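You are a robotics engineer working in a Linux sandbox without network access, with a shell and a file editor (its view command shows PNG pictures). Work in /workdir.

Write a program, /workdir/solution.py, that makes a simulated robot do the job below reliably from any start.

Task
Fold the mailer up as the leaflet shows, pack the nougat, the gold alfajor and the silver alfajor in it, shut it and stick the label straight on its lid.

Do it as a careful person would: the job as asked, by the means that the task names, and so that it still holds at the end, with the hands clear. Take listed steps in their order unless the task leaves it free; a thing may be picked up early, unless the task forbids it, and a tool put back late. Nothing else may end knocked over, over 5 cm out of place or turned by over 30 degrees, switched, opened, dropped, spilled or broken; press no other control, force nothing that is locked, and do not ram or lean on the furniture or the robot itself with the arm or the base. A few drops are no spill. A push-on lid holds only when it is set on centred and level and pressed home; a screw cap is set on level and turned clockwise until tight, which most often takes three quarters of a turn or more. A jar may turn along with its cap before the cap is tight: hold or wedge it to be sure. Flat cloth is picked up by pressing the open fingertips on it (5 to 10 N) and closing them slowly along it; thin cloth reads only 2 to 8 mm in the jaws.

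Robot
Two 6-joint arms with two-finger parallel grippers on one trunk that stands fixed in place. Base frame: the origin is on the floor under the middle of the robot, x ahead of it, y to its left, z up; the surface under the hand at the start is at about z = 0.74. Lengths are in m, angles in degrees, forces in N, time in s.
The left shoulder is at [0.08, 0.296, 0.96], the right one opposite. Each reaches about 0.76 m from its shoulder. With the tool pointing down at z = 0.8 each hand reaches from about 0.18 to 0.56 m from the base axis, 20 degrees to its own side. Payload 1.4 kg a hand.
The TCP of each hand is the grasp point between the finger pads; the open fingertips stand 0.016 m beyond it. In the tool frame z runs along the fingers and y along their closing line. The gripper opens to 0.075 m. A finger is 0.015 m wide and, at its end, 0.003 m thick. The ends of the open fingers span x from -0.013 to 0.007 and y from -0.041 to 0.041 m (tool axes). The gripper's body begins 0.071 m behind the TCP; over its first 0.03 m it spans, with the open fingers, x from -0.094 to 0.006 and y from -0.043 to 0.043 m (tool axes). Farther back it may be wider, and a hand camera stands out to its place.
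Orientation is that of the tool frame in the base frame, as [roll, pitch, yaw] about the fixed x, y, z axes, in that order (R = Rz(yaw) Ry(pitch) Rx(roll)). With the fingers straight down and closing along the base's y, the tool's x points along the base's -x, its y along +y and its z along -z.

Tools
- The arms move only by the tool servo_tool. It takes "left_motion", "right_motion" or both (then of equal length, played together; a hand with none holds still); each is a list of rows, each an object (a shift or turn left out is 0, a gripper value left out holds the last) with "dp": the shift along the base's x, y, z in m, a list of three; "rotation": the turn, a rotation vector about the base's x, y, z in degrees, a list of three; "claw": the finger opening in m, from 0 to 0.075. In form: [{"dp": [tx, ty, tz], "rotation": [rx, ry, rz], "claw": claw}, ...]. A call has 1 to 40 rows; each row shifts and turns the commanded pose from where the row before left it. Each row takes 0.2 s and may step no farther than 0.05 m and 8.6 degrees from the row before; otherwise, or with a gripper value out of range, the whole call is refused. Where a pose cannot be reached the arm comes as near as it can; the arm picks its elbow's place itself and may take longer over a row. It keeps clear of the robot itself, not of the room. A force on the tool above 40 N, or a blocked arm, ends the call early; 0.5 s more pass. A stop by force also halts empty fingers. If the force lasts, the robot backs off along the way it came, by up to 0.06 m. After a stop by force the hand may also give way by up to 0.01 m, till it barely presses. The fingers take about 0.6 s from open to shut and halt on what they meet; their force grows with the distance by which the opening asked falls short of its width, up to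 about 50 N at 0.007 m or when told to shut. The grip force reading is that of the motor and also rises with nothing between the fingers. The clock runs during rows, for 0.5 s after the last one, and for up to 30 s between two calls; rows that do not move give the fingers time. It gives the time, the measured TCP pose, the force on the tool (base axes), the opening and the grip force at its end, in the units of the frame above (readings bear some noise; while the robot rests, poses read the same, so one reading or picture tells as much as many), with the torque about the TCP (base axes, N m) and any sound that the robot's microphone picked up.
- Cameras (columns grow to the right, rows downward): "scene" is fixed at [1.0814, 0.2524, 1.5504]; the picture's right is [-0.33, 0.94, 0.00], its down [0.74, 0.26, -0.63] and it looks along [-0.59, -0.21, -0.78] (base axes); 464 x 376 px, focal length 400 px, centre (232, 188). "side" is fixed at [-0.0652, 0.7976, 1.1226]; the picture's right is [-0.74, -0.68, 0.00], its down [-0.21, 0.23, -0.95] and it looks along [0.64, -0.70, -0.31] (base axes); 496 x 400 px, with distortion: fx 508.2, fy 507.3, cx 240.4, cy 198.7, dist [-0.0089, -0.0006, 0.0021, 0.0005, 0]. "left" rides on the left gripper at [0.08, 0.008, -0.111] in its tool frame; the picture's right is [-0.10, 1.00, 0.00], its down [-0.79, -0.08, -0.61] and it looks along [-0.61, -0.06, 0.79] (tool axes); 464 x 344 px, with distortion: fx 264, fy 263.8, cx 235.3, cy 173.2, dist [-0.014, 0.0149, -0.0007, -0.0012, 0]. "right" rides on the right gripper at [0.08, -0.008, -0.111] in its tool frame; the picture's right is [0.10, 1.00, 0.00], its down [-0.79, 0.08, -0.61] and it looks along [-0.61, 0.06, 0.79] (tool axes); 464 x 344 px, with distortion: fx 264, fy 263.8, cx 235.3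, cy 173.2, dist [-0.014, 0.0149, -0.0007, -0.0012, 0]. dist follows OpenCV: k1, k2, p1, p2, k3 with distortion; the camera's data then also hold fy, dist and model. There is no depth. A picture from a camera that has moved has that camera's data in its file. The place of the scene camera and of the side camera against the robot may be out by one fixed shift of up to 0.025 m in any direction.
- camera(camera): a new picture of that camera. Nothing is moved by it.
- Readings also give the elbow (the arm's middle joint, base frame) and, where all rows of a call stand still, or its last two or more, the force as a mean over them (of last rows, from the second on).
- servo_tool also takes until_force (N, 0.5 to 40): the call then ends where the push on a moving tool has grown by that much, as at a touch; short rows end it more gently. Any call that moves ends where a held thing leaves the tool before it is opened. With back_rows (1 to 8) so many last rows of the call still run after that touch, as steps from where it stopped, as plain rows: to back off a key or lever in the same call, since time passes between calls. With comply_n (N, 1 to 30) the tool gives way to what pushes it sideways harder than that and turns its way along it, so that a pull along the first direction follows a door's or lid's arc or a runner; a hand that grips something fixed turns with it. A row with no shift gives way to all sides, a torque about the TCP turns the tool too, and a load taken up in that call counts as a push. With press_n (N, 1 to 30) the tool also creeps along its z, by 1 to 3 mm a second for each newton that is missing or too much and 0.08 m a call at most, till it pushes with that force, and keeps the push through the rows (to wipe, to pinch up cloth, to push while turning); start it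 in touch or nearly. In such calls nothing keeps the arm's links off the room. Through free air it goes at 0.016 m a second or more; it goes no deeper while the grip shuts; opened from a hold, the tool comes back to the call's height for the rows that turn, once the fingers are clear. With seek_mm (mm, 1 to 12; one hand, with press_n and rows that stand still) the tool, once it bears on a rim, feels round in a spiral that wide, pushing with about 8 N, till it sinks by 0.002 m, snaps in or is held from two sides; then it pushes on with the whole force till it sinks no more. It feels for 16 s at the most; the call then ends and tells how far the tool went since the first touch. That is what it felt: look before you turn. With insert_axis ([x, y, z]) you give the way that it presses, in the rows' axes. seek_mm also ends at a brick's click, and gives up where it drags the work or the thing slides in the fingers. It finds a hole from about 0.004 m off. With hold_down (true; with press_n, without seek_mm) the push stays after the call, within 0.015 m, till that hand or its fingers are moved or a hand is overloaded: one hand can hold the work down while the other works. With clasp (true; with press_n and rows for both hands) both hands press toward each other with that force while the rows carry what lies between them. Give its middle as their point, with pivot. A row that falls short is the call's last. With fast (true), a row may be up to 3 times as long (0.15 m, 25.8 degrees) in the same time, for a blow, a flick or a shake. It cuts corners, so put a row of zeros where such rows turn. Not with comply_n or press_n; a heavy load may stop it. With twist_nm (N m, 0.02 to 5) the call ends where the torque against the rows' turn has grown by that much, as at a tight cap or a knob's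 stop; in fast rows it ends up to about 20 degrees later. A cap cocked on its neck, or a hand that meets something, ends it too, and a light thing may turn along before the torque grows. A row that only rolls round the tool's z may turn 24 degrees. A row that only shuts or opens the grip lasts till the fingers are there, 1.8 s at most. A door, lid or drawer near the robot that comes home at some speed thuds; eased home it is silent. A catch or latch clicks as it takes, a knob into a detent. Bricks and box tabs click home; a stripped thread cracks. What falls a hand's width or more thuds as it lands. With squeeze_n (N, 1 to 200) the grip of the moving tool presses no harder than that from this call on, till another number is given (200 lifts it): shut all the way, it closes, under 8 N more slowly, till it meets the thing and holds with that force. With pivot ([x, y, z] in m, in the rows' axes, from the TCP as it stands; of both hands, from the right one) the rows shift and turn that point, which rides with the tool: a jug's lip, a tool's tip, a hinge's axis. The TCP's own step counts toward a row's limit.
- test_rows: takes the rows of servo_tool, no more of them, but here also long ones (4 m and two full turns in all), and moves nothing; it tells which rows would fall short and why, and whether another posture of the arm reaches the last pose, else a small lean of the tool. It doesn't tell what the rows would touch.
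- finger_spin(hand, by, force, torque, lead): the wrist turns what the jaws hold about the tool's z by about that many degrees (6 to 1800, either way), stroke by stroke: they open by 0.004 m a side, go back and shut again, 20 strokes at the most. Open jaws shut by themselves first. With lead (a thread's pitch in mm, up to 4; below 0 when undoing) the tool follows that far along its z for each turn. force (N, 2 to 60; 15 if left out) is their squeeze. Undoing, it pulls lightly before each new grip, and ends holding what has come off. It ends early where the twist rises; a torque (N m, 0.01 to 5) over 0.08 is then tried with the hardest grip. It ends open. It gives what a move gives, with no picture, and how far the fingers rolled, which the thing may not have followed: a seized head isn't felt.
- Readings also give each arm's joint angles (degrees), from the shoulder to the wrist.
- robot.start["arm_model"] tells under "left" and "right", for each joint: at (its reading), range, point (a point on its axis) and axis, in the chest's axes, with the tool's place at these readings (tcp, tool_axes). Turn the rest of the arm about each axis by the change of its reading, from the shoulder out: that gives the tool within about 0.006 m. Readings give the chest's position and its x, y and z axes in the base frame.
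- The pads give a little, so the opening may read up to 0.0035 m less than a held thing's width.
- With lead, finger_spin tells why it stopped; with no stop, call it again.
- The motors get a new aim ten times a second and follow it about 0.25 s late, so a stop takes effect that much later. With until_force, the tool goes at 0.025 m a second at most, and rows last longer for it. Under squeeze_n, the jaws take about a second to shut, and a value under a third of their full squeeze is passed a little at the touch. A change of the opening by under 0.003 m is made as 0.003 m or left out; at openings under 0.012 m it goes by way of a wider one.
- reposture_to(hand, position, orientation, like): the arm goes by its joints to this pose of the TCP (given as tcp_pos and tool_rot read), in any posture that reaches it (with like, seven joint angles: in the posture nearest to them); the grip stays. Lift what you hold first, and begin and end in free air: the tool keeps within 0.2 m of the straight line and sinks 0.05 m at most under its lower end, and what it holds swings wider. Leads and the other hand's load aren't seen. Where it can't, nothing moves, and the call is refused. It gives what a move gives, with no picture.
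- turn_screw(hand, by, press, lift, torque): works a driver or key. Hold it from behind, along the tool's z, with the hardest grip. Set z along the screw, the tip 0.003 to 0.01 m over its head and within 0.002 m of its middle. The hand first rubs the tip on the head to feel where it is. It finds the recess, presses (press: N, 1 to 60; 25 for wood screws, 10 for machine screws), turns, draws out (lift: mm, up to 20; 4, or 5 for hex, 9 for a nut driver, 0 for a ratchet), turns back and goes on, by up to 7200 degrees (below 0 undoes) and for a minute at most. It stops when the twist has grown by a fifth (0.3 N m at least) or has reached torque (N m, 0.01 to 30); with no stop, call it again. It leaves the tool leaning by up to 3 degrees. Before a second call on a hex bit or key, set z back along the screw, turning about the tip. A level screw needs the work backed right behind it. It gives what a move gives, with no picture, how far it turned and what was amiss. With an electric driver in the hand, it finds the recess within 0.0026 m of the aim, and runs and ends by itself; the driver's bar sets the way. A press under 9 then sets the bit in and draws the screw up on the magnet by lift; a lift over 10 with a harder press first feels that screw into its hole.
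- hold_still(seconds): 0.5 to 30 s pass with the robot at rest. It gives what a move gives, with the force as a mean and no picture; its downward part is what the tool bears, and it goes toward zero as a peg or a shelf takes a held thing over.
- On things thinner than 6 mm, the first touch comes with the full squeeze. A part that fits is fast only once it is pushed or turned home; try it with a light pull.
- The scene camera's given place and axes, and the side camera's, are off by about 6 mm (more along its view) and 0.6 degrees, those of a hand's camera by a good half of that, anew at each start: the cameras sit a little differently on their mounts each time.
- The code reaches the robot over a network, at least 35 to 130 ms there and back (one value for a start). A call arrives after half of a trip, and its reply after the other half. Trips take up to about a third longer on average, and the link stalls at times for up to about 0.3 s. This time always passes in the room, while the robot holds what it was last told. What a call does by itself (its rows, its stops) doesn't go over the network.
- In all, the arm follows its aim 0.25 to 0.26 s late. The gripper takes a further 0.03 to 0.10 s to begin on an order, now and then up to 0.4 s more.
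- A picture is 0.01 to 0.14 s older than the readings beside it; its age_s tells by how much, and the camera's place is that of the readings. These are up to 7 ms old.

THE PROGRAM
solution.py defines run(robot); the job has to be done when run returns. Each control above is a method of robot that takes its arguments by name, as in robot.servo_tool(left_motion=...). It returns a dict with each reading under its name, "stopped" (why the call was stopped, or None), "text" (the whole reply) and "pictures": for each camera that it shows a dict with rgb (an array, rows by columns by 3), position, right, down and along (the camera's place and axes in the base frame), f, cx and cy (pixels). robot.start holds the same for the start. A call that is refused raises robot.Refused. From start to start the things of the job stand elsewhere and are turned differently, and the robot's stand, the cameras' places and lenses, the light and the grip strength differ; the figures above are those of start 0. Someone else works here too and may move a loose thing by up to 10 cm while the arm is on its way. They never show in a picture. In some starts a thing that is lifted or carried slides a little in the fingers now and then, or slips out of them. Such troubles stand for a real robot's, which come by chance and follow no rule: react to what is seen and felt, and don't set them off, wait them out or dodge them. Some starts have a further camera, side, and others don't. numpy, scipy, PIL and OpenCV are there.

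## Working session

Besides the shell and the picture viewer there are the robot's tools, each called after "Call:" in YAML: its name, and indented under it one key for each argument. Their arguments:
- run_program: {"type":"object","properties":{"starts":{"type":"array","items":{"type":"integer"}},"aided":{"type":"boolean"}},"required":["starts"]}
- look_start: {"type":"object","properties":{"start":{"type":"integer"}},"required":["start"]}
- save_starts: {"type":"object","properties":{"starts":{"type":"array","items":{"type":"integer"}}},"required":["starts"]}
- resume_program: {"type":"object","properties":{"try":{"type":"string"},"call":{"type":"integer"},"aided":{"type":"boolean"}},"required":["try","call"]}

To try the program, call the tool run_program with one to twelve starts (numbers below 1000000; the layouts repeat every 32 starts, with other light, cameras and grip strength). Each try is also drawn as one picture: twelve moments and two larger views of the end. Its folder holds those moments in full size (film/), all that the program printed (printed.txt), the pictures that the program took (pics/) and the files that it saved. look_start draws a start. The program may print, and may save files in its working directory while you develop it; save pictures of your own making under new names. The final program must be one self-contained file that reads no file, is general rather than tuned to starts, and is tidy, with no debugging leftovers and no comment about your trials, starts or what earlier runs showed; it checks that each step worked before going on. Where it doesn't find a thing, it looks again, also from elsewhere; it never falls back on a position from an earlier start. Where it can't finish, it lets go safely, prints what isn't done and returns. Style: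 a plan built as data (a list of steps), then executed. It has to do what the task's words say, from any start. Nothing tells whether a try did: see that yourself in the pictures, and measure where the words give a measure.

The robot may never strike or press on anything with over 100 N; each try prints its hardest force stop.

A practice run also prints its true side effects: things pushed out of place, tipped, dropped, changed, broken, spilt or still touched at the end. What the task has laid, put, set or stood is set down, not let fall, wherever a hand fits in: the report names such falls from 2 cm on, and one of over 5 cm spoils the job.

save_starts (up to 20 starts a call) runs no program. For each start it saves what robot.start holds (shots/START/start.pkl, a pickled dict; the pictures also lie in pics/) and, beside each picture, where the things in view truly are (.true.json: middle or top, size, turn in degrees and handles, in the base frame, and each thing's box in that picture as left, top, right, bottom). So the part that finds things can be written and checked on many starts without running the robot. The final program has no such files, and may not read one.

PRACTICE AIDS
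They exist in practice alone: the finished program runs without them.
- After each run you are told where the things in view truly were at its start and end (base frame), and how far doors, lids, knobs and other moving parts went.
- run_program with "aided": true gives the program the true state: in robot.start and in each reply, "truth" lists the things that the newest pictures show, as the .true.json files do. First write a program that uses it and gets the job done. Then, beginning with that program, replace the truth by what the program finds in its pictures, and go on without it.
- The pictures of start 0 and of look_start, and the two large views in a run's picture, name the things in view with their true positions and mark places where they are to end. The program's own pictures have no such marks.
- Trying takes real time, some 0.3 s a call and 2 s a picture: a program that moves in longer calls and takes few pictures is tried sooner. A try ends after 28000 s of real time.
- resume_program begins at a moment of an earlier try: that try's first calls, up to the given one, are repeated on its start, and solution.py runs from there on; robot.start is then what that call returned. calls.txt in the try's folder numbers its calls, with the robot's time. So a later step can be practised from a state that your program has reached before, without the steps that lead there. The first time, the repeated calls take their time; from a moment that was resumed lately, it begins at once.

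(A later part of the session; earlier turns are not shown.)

```bash
cd /workdir; ls runs | tail -20; ls runs/081_start1020; cmp solution.py /tmp/final_v1.py && echo same
```

```text
080_start151
080_start183
080_start19
080_start215
080_start23
080_start51
080_start55
080_start87
081_start1012
081_start1013
081_start1014
081_start1015
081_start1016
081_start1017
081_start1018
081_start1019
081_start1020
081_start1021
081_start1022
081_start1023
calls.txt
film
film.png
pics
printed.txt
solution.py
same
```

View /workdir/runs/081_start1020/film.png

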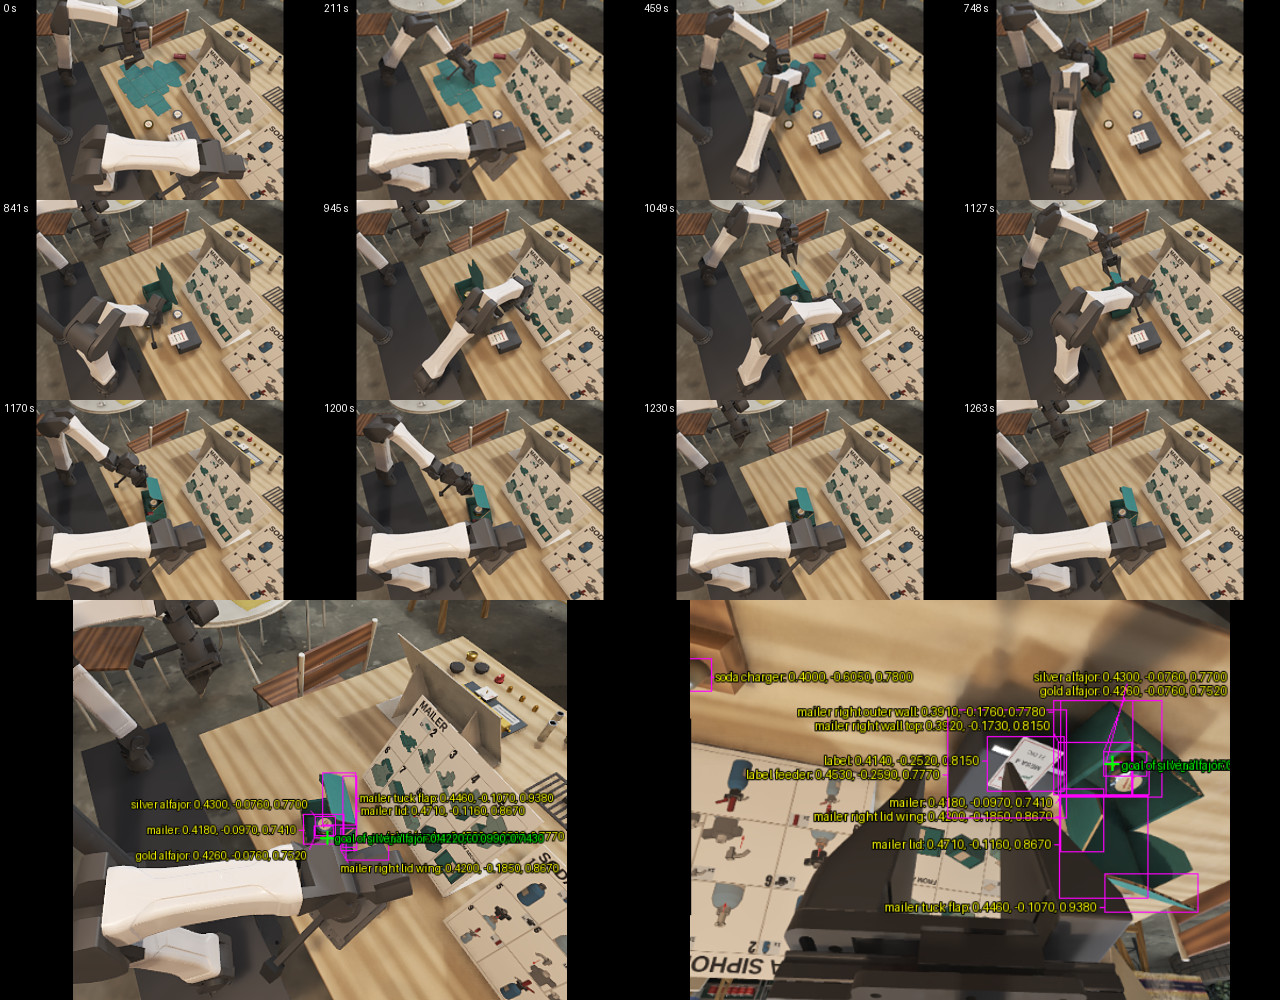

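```bash
cd /workdir; cat runs/081_start1020/printed.txt; wc -l runs/081_start1020/calls.txt; tail -110 runs/081_start1020/calls.txt | cut -c1-260; ls runs/081_start1020/pics | tail -40
```

```text
Stopped, as the step Shift did not work. Not done: lead the wings and the flap into the box and shut the lid; lay the label on the lid; press the label on.
727 runs/081_start1020/calls.txt
618 1116.9 s servo_tool
619 1117.6 s test_rows
620 1121.0 s servo_tool
621 1121.1 s camera
622 1121.2 s camera
623 1121.3 s camera
624 1123.7 s servo_tool
625 1126.8 s servo_tool
626 1126.8 s camera
627 1127.0 s camera
628 1127.1 s camera
629 1129.2 s servo_tool
630 1130.0 s reposture_to
631 1130.8 s reposture_to
632 1145.4 s hold_still
633 1152.5 s servo_tool
634 1152.6 s camera
635 1152.7 s camera
636 1152.8 s camera
637 1153.2 s camera
638 1153.3 s camera
639 1153.5 s camera
640 1153.8 s test_rows
641 1159.0 s servo_tool
642 1159.7 s test_rows
643 1165.5 s servo_tool
644 1165.6 s camera
645 1165.7 s camera
646 1165.8 s camera
647 1167.1 s test_rows
648 1170.1 s servo_tool
649 1170.2 s camera
650 1170.3 s camera
651 1170.4 s camera
652 1172.6 s servo_tool
653 1175.2 s servo_tool
654 1176.6 s servo_tool
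655 1180.3 s servo_tool
656 1180.4 s camera
657 1180.5 s camera
658 1180.7 s camera
659 1184.6 s servo_tool
660 1184.7 s camera
661 1184.8 s camera
662 1184.9 s camera
663 1186.8 s servo_tool
664 1188.2 s servo_tool
665 1190.3 s servo_tool
666 1190.4 s camera
667 1190.5 s camera
668 1190.6 s camera
669 1190.9 s test_rows
670 1194.4 s servo_tool
671 1194.5 s camera
672 1194.6 s camera
673 1194.7 s camera
674 1196.0 s test_rows
675 1199.8 s servo_tool
676 1200.0 s camera
677 1200.1 s camera
678 1200.2 s camera
679 1201.6 s servo_tool
680 1202.4 s reposture_to
681 1203.2 s reposture_to
682 1206.0 s servo_tool
683 1207.8 s servo_tool
684 1211.9 s servo_tool
685 1212.0 s camera
686 1212.1 s camera
687 1212.2 s camera
688 1217.8 s servo_tool
689 1217.9 s camera
690 1218.0 s camera
691 1218.1 s camera
692 1220.9 s servo_tool
693 1222.3 s servo_tool
694 1224.5 s servo_tool
695 1224.6 s camera
696 1224.7 s camera
697 1224.8 s camera
698 1225.1 s test_rows
699 1227.9 s servo_tool
700 1228.0 s test_rows
701 1229.4 s servo_tool
702 1229.5 s camera
703 1229.6 s camera
704 1229.7 s camera
705 1231.0 s test_rows
706 1235.2 s servo_tool
707 1235.3 s camera
708 1235.4 s camera
709 1235.5 s camera
710 1237.7 s servo_tool
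711 1240.1 s servo_tool
712 1242.6 s servo_tool
713 1243.4 s reposture_to
714 1244.2 s reposture_to
715 1248.0 s servo_tool
716 1248.1 s camera
717 1248.2 s camera
718 1248.3 s camera
719 1253.0 s servo_tool
720 1253.2 s camera
721 1253.3 s camera
722 1253.4 s camera
723 1256.0 s servo_tool
724 1257.2 s servo_tool
725 1259.8 s servo_tool
726 1260.0 s test_rows
727 1263.2 s servo_tool
720_left.json
720_left.png
721_right.json
721_right.png
723_scene.json
723_scene.png
724_left.json
724_left.png
725_right.json
725_right.png
729_scene.json
729_scene.png
730_left.json
730_left.png
731_right.json
731_right.png
736_scene.json
736_scene.png
737_left.json
737_left.png
738_right.json
738_right.png
741_scene.json
741_scene.png
742_left.json
742_left.png
743_right.json
743_right.png
750_scene.json
750_scene.png
751_left.json
751_left.png
752_right.json
752_right.png
754_scene.json
754_scene.png
755_left.json
755_left.png
756_right.json
756_right.png
```

```bash
cd /workdir; wc -l src/*.py 2>/dev/null || ls; cat src/m_plan.py; grep -n "^class \|^def " src/h_fold.py src/j_shut.py
```

```text
   191 src/a_geom.py
   143 src/b_model.py
   322 src/c_vision.py
   149 src/c_wares.py
   314 src/d_robot.py
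    91 src/e_calib.py
   188 src/f_plan.py
   275 src/g_job.py
   576 src/h_fold.py
   173 src/i_pack.py
   252 src/j_shut.py
   195 src/k_label.py
   101 src/m_plan.py
  2970 total


# ---------------------------------------------------------------- the plan

def span(side, *values):
    return sorted(SIDES[side] * value for value in values)


def front_ear(side):
    name, spot = side + " front ear", ((-0.108, -0.102, -0.095), span(side, 0.1, 0.108, 0.118))
    return Carry(name, None, spot, span(side, -50, 0, 20), (0, 25), {name: FULL_FOLD}, 72, Press("base", (-0.03, 0.04), (-0.2, 0.2)))


def back_ear(side):
    name, spot = side + " back ear", ((0.075, 0.088, 0.105), span(side, 0.095, 0.1, 0.105))
    return [Pry(name, (0.075, 0.085, 0.098), (56, 46, 38), 40), Carry(name, None, spot, span(side, -135, -90, -45), (22, 32), {name: FULL_FOLD}, 72)]


def back_wall(peak, enough, keep):
    """The left hand raises the back wall by its ear."""
    spot = ((0.085, 0.095, 0.105), (0.098, 0.103, 0.11))
    return Carry("left back ear", "left", spot, (-150, -45), (0,), {"back": peak, "left back ear": 88}, enough, keep=keep)


def packing(name, side, place):
    return [Move(Shift(wanted=(name, side))), Drag(name, side), Pick(name, side), Put(name, side, place)]


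def plan():
    """The job's stages in their order, each with its steps."""
    return [
        ("find the mailer and the things round it", [Calibrate(), Survey()]),
        ("draw the blank within reach", [Slide(), Calibrate()]),
        ("crease the back wall's ears", [Slide(8), *back_ear("right"), *back_ear("left")]),
        ("fold the front wall up", [Slide(8), Pry("front", (0.025, 0.04, 0.06), (48, 40, 32), 42),
                                    Carry("front", "right left", ((-0.105, -0.09, -0.08), (-0.06, 0.06)), (-65, 0, 65), (22, 32), {"front": FULL_FOLD}, 72)]),
        ("turn its ears in", [Slide(8), front_ear("left"), front_ear("right")]),
        ("fold the back wall up and roll the right side wall in", [Slide(3), Hold("right", Press("base", (-0.04, 0.03), (-0.22, -0.14))), back_wall(62, 22, False),
                                                                   back_wall(91, 80, True), Release("right"), Roll("right"), Release()]),
        ("roll the left side wall in", [Keep("right"), Shift((0.39, 0.165, 0), slack=4), Roll("left")]),
        ("bring the box before the robot", [Keep(), Shift(wanted=("nougat", "left")), Release()]),
        ("pack the nougat", packing("nougat", "left", (0.004, -0.036))),
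        ("pack the gold alfajor", packing("gold alfajor", "right", (0.004, 0.022))),
        ("pack the silver alfajor", packing("silver alfajor", "right", (0.004, 0.022))),
        ("crease the flap", [Move(Shift()), Keep("right", (-0.025, -0.015, 0), (30, 45, 55), [Flap.PEAK]), Shift(), Flap(), Release()]),
        ("crease the wings", [Move(Shift()), Wings()]),
        ("lead the wings and the flap into the box and shut the lid", [Move(Shift()), Enter(), Tuck()]),
        ("lay the label on the lid", [Inspect(), Peel(), Stick()]),
        ("press the label on", [Smooth()]),
    ]


def carry_out(job, steps, tries=4):
    """Executes the steps of a stage in their order. After a mishap the hands let go of the mailer and the stage starts over with a fresh look."""
    try:
        for step in steps:
            execute(job, step)
    except Unfinished:
        if tries == 1:
            raise
        start_over(job)
        carry_out(job, steps, tries - 1)


def start_over(job):
    execute(job, Release())
    if job.rounds:
        job.park()
        job.look(shift=0.02, turn=5, reach=32)


def stand_clear(job):
    """Sets down what the hands still carry, lets go of the mailer and parks the hands."""
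    rig = job.rig
    for hand in rig.hands.values():
        if hand.carries:
            place = hand.carries.frame
            job.travel({hand: Stop(place @ inv(hand.grip)).but(EZ * 0.06)})
            rig.move({hand: Stop(hand.goal).but(-EZ * 0.058)}, 0.04, jaws=False)
            hand.carries = None
        if hand in job.kept or hand.goal[2, 3] < TABLE + 0.12:
            rig.move({hand: Stop(hand.goal)}, 0.05, jaws=False)
            rig.grip(hand, hand.opening + 0.012, squeeze_n=200)
            rig.move({hand: Stop(hand.goal).but(EZ * 0.07)}, 0.06)
    job.kept = []
    if job.mailer:
        job.park()


def run(robot):
    job, stages = Job(Rig(robot)), plan()
    try:
        while stages:
            carry_out(job, stages[0][1])
            stages.pop(0)
    except (Unfinished, robot.Refused) as trouble:
        print(f"Stopped, as {trouble}. Not done: {'; '.join(name for name, _ in stages)}.")
    try:
        stand_clear(job)
    except (Unfinished, robot.Refused) as trouble:
        print(f"The hands are not parked, as {trouble}.")
src/h_fold.py:8:def tool_at(point, axes, spot):
src/h_fold.py:13:def section(height):
src/h_fold.py:20:def foremost(axes, direction, corners=section(0)):
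src/h_fold.py:27:def on_panel(mailer, panel, u, v, w=0.0):
src/h_fold.py:31:def scaled(amount, direction):
src/h_fold.py:35:def stop_of(script, phase, hand):
src/h_fold.py:39:class Press:
src/h_fold.py:66:def bumping(job, outline, places, room):
src/h_fold.py:75:def overhanging(job, places):
src/h_fold.py:82:class Slide(Action):
src/h_fold.py:136:def set_after(peak):
src/h_fold.py:141:def outward(panel):
src/h_fold.py:145:def hands_for(job, names, panel="base"):
src/h_fold.py:151:def crease_heading(panel, flip):
src/h_fold.py:157:def flips(job, hand, panel):
src/h_fold.py:163:def length_of(panel):
src/h_fold.py:168:class Pry(Action):
src/h_fold.py:238:def pinching(shape, panel, u, v, aim, flip):
src/h_fold.py:244:def shapes_between(one, other, step=22.0):
src/h_fold.py:249:class Carry(Action):
src/h_fold.py:332:class Roll(Action):
src/h_fold.py:447:class Hold(Action):
src/h_fold.py:471:class Release(Action):
src/h_fold.py:490:class Keep(Action):
src/h_fold.py:522:class Shift(Action):
src/h_fold.py:563:class Move(Action):
src/j_shut.py:9:class Flap(Action):
src/j_shut.py:58:class Wings(Action):
src/j_shut.py:104:def look_at_lid(job):
src/j_shut.py:112:class Enter(Action):
src/j_shut.py:162:class Tuck(Action):
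```

```bash
cd /workdir; sed -n 440,576p src/h_fold.py; sed -n 1,160p src/j_shut.py
```

```text
            show_move(job, "press %.0f %s" % (hand.squeeze, hand.wrench[:3]), [hand])  #dev
            if rig.clicks > clicks:
                rig.wait(min(8.0 + 2 * seconds, 30.0))
                show_move(job, "home", [hand])  #dev
                return


class Hold(Action):
    """One hand keeps the side strip pressed down, if that still lies flat."""

    def __init__(self, side, press):
        self.side, self.press = side, press

    def done(self, job):
        return job.rig.hands[self.side] in job.kept or job.mailer[self.side + " outer"] > 10

    def ways(self, job):
        return [(job.rig.hands[self.side],)]

    def ranges(self, job, hand):
        return self.press.ranges(hand)

    def script(self, job, p, hand):
        start, hold = self.press.script(job, p, hand)
        return [Moment("start", job.mailer, {hand: start}), *hold, Moment("later", job.mailer.folded({"back": 90}), hold[-1].stops)]

    def run(self, job, script, hand):
        self.press.take(job, script, hand)
        job.kept.append(hand)


class Release(Action):
    """The named hands let go of the mailer."""

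    def __init__(self, names="right left"):
        self.names = names

    def done(self, job):
        return not set(hands_for(job, self.names)) & set(job.kept)

    def perform(self, job):
        hand, rig = next(hand for hand in hands_for(job, self.names) if hand in job.kept), job.rig
        job.kept.remove(hand)
        rig.move({hand: Stop(hand.goal)}, 0.05)
        rig.grip(hand, hand.opening + 0.016, squeeze_n=200)
        rig.move({hand: Stop(hand.goal).but(EZ * 0.06)}, 0.08)
        show_move(job, "release", [hand])  #dev
        job.look({"back": range(50, 95, 8)})


class Keep(Action):
    """One hand pinches a finished side wall and keeps the mailer pressed down, clear of the folds that are to come."""

    def __init__(self, names="right left", us=(-0.025, -0.005, 0.015), pitches=(10, 30, 50), later=()):
        self.names, self.us, self.pitches, self.later = names, us, pitches, later

    def done(self, job):
        return bool(job.kept)

    def ways(self, job):
        return [(hand,) for hand in hands_for(job, self.names)]

    def ranges(self, job, hand):
        return {"u": self.us, "pitch": self.pitches}

    def script(self, job, p, hand):
        frame, axes = job.mailer.frame, facing(0, p["pitch"])
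        point = np.stack(np.broadcast_arrays(p["u"], hand.side * (HALF_WIDTH - 0.0034), 0.042), -1)
        foot = turned(np.swapaxes(axes, -1, -2), -0.042 * EZ) + EZ * TIP
        around = Stop(frame @ tool_at(point, axes, EZ * TIP), 0.03, touch=Roll(hand.name).parts, spot=foot)
        keeping = {hand: around.but(claw=0.009, force=-10 * EZ)}
        return [Moment("start", job.mailer, {hand: around.but(EZ * 0.055)}), Moment("around", job.mailer, {hand: around}),
                Moment("keep", job.mailer, keeping), *(Moment("later", job.mailer.folded(folds), keeping) for folds in self.later)]

    def run(self, job, script, hand):
        job.play(script, "around", 0.08)
        job.rig.grip(hand, 0.0, squeeze_n=13)
        job.play(script, "keep", 0.05, jaws=False)
        trace("  keep", hand.opening, hand.squeeze)  #dev
        job.kept.append(hand)


class Shift(Action):
    """The hand that keeps hold takes the mailer as near to a liked place (x, y, yaw) as the table's edges and the things on it allow.
    Wanted is a thing and a side: that arm's way to it is left free."""

    tries = 2
    PLACES = np.array(list(itertools.product(np.arange(0.37, 0.455, 0.01), np.arange(-0.03, 0.195, 0.01), range(-10, 5, 3))))

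    def __init__(self, liked=(0.425, 0.01, -4), wanted=(None, None), slack=1.0):
        self.liked, self.wanted, self.slack = liked, wanted, slack

    def costs(self, job, places):
        (name, side), frames, panels = self.wanted, lying(*places.T), Mailer(np.eye(4), job.mailer.angles).poses()[EDGE_OWNER]
        outline = (turned(panels[:, :3, :3], EDGE_POINT) + panels[:, :3, 3])[::6]
        # A label near the robot can be gripped only from the side, and laying it so takes more room.
        liked = self.liked + EX * 0.8 * max(0.4 - job.label[0, 3], 0)
        cost = (((places - liked) / (0.02, 0.025, 5)) ** 2).sum(1) + overhanging(job, places) + bumping(job, outline[outline[:, 2] < 0.03], places, 0.035)
        if name in job.things:
            way = np.linspace(job.things[name].frame[:3, 3], job.rig.hands[side].chain.points[0], 30)[:18]
            clear = cKDTree(outline[:, :2]).query(((way - frames[:, None, :3, 3]) @ frames[:, :3, :3])[..., :2])[0].min(1)
            cost += (np.maximum(0.08 - clear, 0) / 0.015) ** 2
        return cost

    def gain(self, job):
        """Chooses the goal, and tells how much better it is than the present place."""
        costs = self.costs(job, np.vstack([(*job.mailer.frame[:2, 3], yaw_of(job.mailer.frame)), self.PLACES]))
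        self.goal = lying(*self.PLACES[costs[1:].argmin()])
        trace("shift", costs[0].round(1), costs[1:].min().round(1), self.PLACES[costs[1:].argmin()])  #dev
        return costs[0] - costs.min()

    def done(self, job):
        return self.gain(job) < self.slack

    def perform(self, job):
        hand, motion = job.kept[0], self.goal @ inv(job.mailer.frame)
        held, before = hand.held(), hand.tool()
        light = held.but(force=NO_FORCE)
        job.rig.move({hand: [light, light.but(EZ * 0.003), light.carried(motion).but(EZ * 0.003), light.carried(motion), held.carried(motion)]}, 0.08, jaws=False)
        job.follow(hand.tool() @ inv(before))
        job.look(shift=0.015, turn=4, reach=32)


class Move(Action):
    """Takes hold of the box, shifts it and lets go, if its place is much worse than it could be."""

    tries = 2

    def __init__(self, shift):
        self.shift = shift

    def done(self, job):
        return self.shift.gain(job) < 7

    def perform(self, job):
        for step in (Keep(), self.shift, Release()):
            execute(job, step)


# ---------------------------------------------------------------- shutting the lid

LONG_DWELL = 14.0
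WIDE = 0.04


class Flap(Action):
    """Creases the tuck flap in a pinch from the side. The lid leans back meanwhile, which leaves the wrist more of a turn."""

    tries, PEAK, OPENING = 3, {"lid": -11.0, "flap": 98.0}, 0.026

    def done(self, job):
        return job.mailer["flap"] > 45

    def ways(self, job):
        return [(job.other(job.kept[0]), flip) for flip in (1, -1)]

    def ranges(self, job, hand, flip):
        return {"u": (0.272, 0.28, 0.284), "v": (-0.045, 0.045), "aim": (110, 250)}

    def script(self, job, p, hand, flip):
        mailer = job.mailer
        peak, rest = mailer.folded(self.PEAK), mailer.folded({"lid": 0, "flap": set_after(self.PEAK["flap"])})

        def grip(shape, claw=0.0):
            return Stop(pinching(shape, "flap", p["u"], p["v"], p["aim"], flip), claw, touch=("flap",))

        around, loose = grip(mailer, WIDE), grip(rest, self.OPENING)
        return [Moment("start", mailer, {hand: around.back(0.04)}), Moment("around", mailer, {hand: around}), Moment("shut", mailer, {hand: grip(mailer)}),
                *(Moment("fold", shape, {hand: grip(shape)}) for shape in shapes_between(mailer, peak, 28)),
                *(Moment("ease", shape, {hand: grip(shape)}) for shape in shapes_between(peak, rest, 28)),
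                Moment("leave", rest, {hand: loose}), Moment("leave", rest, {hand: loose.back(0.04)})]

    def run(self, job, script, hand, flip):
        rig = job.rig
        job.play(script, "around", 0.06)
        job.play(script, "shut", 0.02)
        rig.grip(hand, 0.0)
        trace("  opening", hand.opening)  #dev
        if 0.001 < hand.opening < 0.005:
            job.play(script, "fold", 0.08)
            rig.wait(LONG_DWELL)
            show_move(job, "dwell", [hand])  #dev
            job.play(script, "ease", 0.1)
            rig.grip(hand, self.OPENING)
            job.play(script, "leave", 0.08)
            job.mailer = script[-1].mailer
        else:
            rig.move({hand: [stop_of(script, "around", hand), script[0].stops[hand]]}, 0.08)
        job.look({"flap": range(0, 90, 10), "lid": range(-10, 40, 8)}, shift=0.01, turn=3, reach=24)


WINGS = tuple(side + " wing" for side in SIDES)


class Wings(Action):
    """Each hand pinches a wing. Together they break the lid's crease, and then each in turn creases its wing while the other gives it room."""

    tries, OPENING = 3, 0.024
    # Phase, lid, left wing, right wing.
    COURSE = [("lid", 25, 0, 0), ("left", 6, 40, 25), ("left", 6, 80, 40), ("left", 6, 110, 40), ("right", 6, 78, 70), ("right", 6, 50, 108), ("ease", 6, 58, 60)]

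    def done(self, job):
        return min(job.mailer[wing] for wing in WINGS) > 35

    def ranges(self, job):
        return {side + " " + name: span for side in SIDES for name, span in {"u": (0.185, 0.19, 0.196), "aim": (100, 150)}.items()}

    def script(self, job, p):
        mailer = job.mailer

        def moment(phase, shape, claw=0.0, back=0.0, force=NO_FORCE):
            return Moment(phase, shape, {job.rig.hands[side]: Stop(pinching(shape, side + " wing", p[side + " u"], s * 0.115, -s * p[side + " aim"], -s), claw,
                                                                   touch=(side + " wing", side + " wing root")).back(back).but(force=force) for side, s in SIDES.items()})

        course = [moment(phase, mailer.folded({"lid": lid, **dict(zip(WINGS, wings))}), force=-EZ * (phase != "ease")) for phase, lid, *wings in self.COURSE]
        return [moment("start", mailer, WIDE, 0.04), moment("around", mailer, WIDE), moment("shut", mailer), *course,
                moment("leave", course[-1].mailer, self.OPENING), moment("leave", course[-1].mailer, self.OPENING, 0.04)]

    def run(self, job, script):
        rig, hands = job.rig, list(job.rig.hands.values())
        job.play(script, "around", 0.06)
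        rig.settle(hands, 0.002, 2)
        job.play(script, "shut", 0.02)
        rig.wait(0.6)
        trace("  opening", [hand.opening for hand in hands])  #dev
        if all(0.001 < hand.opening < 0.005 for hand in hands):
            for phase, dwell in (("lid", 1.0), ("left", LONG_DWELL), ("right", LONG_DWELL)):
                job.play(script, phase, 0.08)
                rig.wait(dwell)
            job.play(script, "ease", 0.1)
            job.play(script, "leave", 0.05)
            job.mailer = script[-1].mailer
        else:
            rig.move({hand: [stop_of(script, "around", hand), script[0].stops[hand]] for hand in hands}, 0.08)
        job.look({"lid": range(0, 16, 5), **dict.fromkeys(WINGS, range(0, 75, 8))}, shift=0.01, turn=3, reach=24)


LID_ENTERED = 22.0


def look_at_lid(job):
    """Brings the lid and the flap up to date. Where the lid has swung back, the wings are out of the box."""
    job.look({"lid": range(0, 90, 7), "flap": range(40, 130, 10)}, shift=0.015, turn=4, reach=32)
    if job.mailer["lid"] < LID_ENTERED:
        job.mailer = job.mailer.folded(dict.fromkeys(WINGS, 62))
        job.look(dict.fromkeys(WINGS, range(40, 90, 8)))


class Enter(Action):
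    """From either side, a fingertip presses the wing in while the other finger gets behind the lid.
    If the box has stayed in its place, the hands then lower the lid till the wings are well inside the walls."""

    tries, PEAK, LID = 1, 106.0, 54.0

    def done(self, job):
        return job.mailer["lid"] >= LID_ENTERED

    def ranges(self, job):
        return {side + " aim": (95, 115, 138) for side in SIDES}

    def script(self, job, p):
        mailer = job.mailer

        def moment(phase, lid, wing, force, off=0.0, behind=0.008):
            shape, stops = mailer.folded({"lid": lid, **{name: max(wing, mailer[name]) for name in WINGS}}), {}
            for side, s in SIDES.items():
                angle, reach = math.radians(shape[side + " wing"]), np.interp(lid, (30, self.LID), (0.04, 0.032)) + 0.007 * (wing < 88)
                v = 0.0723 + reach * math.cos(angle) + CARD / 2 * math.sin(angle) + off
                fore, rear = reach * math.sin(angle), -CARD / 2 - behind
                tool = pinching(shape, "lid", 0.196, s * v, -s * p[side + " aim"], -s) @ pose((-0.007, -s * (fore + rear) / 2, 0))
                push = force * (-s * mailer.frame[:3, 1] + lid / 90 * shape.poses()[INDEX["lid"], :3, 2])
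                stops[job.rig.hands[side]] = Stop(tool, fore - rear, push, ("lid", side + " wing", side + " wing root"))
            return Moment(phase, shape, stops)

        lid = mailer["lid"]
        return [moment("start", lid, 0, 0, 0.04), moment("near", lid, 0, 0, 0.01), moment("fold", lid, 0, 0),
                moment("fold", lid, 85, 1.0), moment("fold", lid, self.PEAK, 1.6),
                *(moment("lower", angle, self.PEAK, 1.6, 0, 0) for angle in np.linspace(lid, self.LID, 5)),
                moment("leave", self.LID, 90, 0, 0.012, 0.004), moment("leave", self.LID, 90, 0, 0.04, 0.004)]

    def run(self, job, script):
        before = job.mailer
        job.play(script, "near", 0.06)
        job.play(script, "fold", 0.04)
        job.mailer = before.folded(dict.fromkeys(WINGS, self.PEAK))
        job.look(shift=0.015, turn=4, reach=32)
        if np.linalg.norm(gap(before.frame, job.mailer.frame)[:3]) > 0.018:
            job.rig.move(script[0].stops, 0.06)
            job.mailer = Mailer(job.mailer.frame, before.angles)
        else:
            job.play(script, "lower", 0.06)
            job.rig.wait(LONG_DWELL)
            show_move(job, "dwell", job.rig.hands.values())  #dev
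            job.play(script, "leave", 0.06)
            job.mailer = job.mailer.folded({"lid": set_after(self.LID), **dict.fromkeys(WINGS, 88)})
        look_at_lid(job)
```

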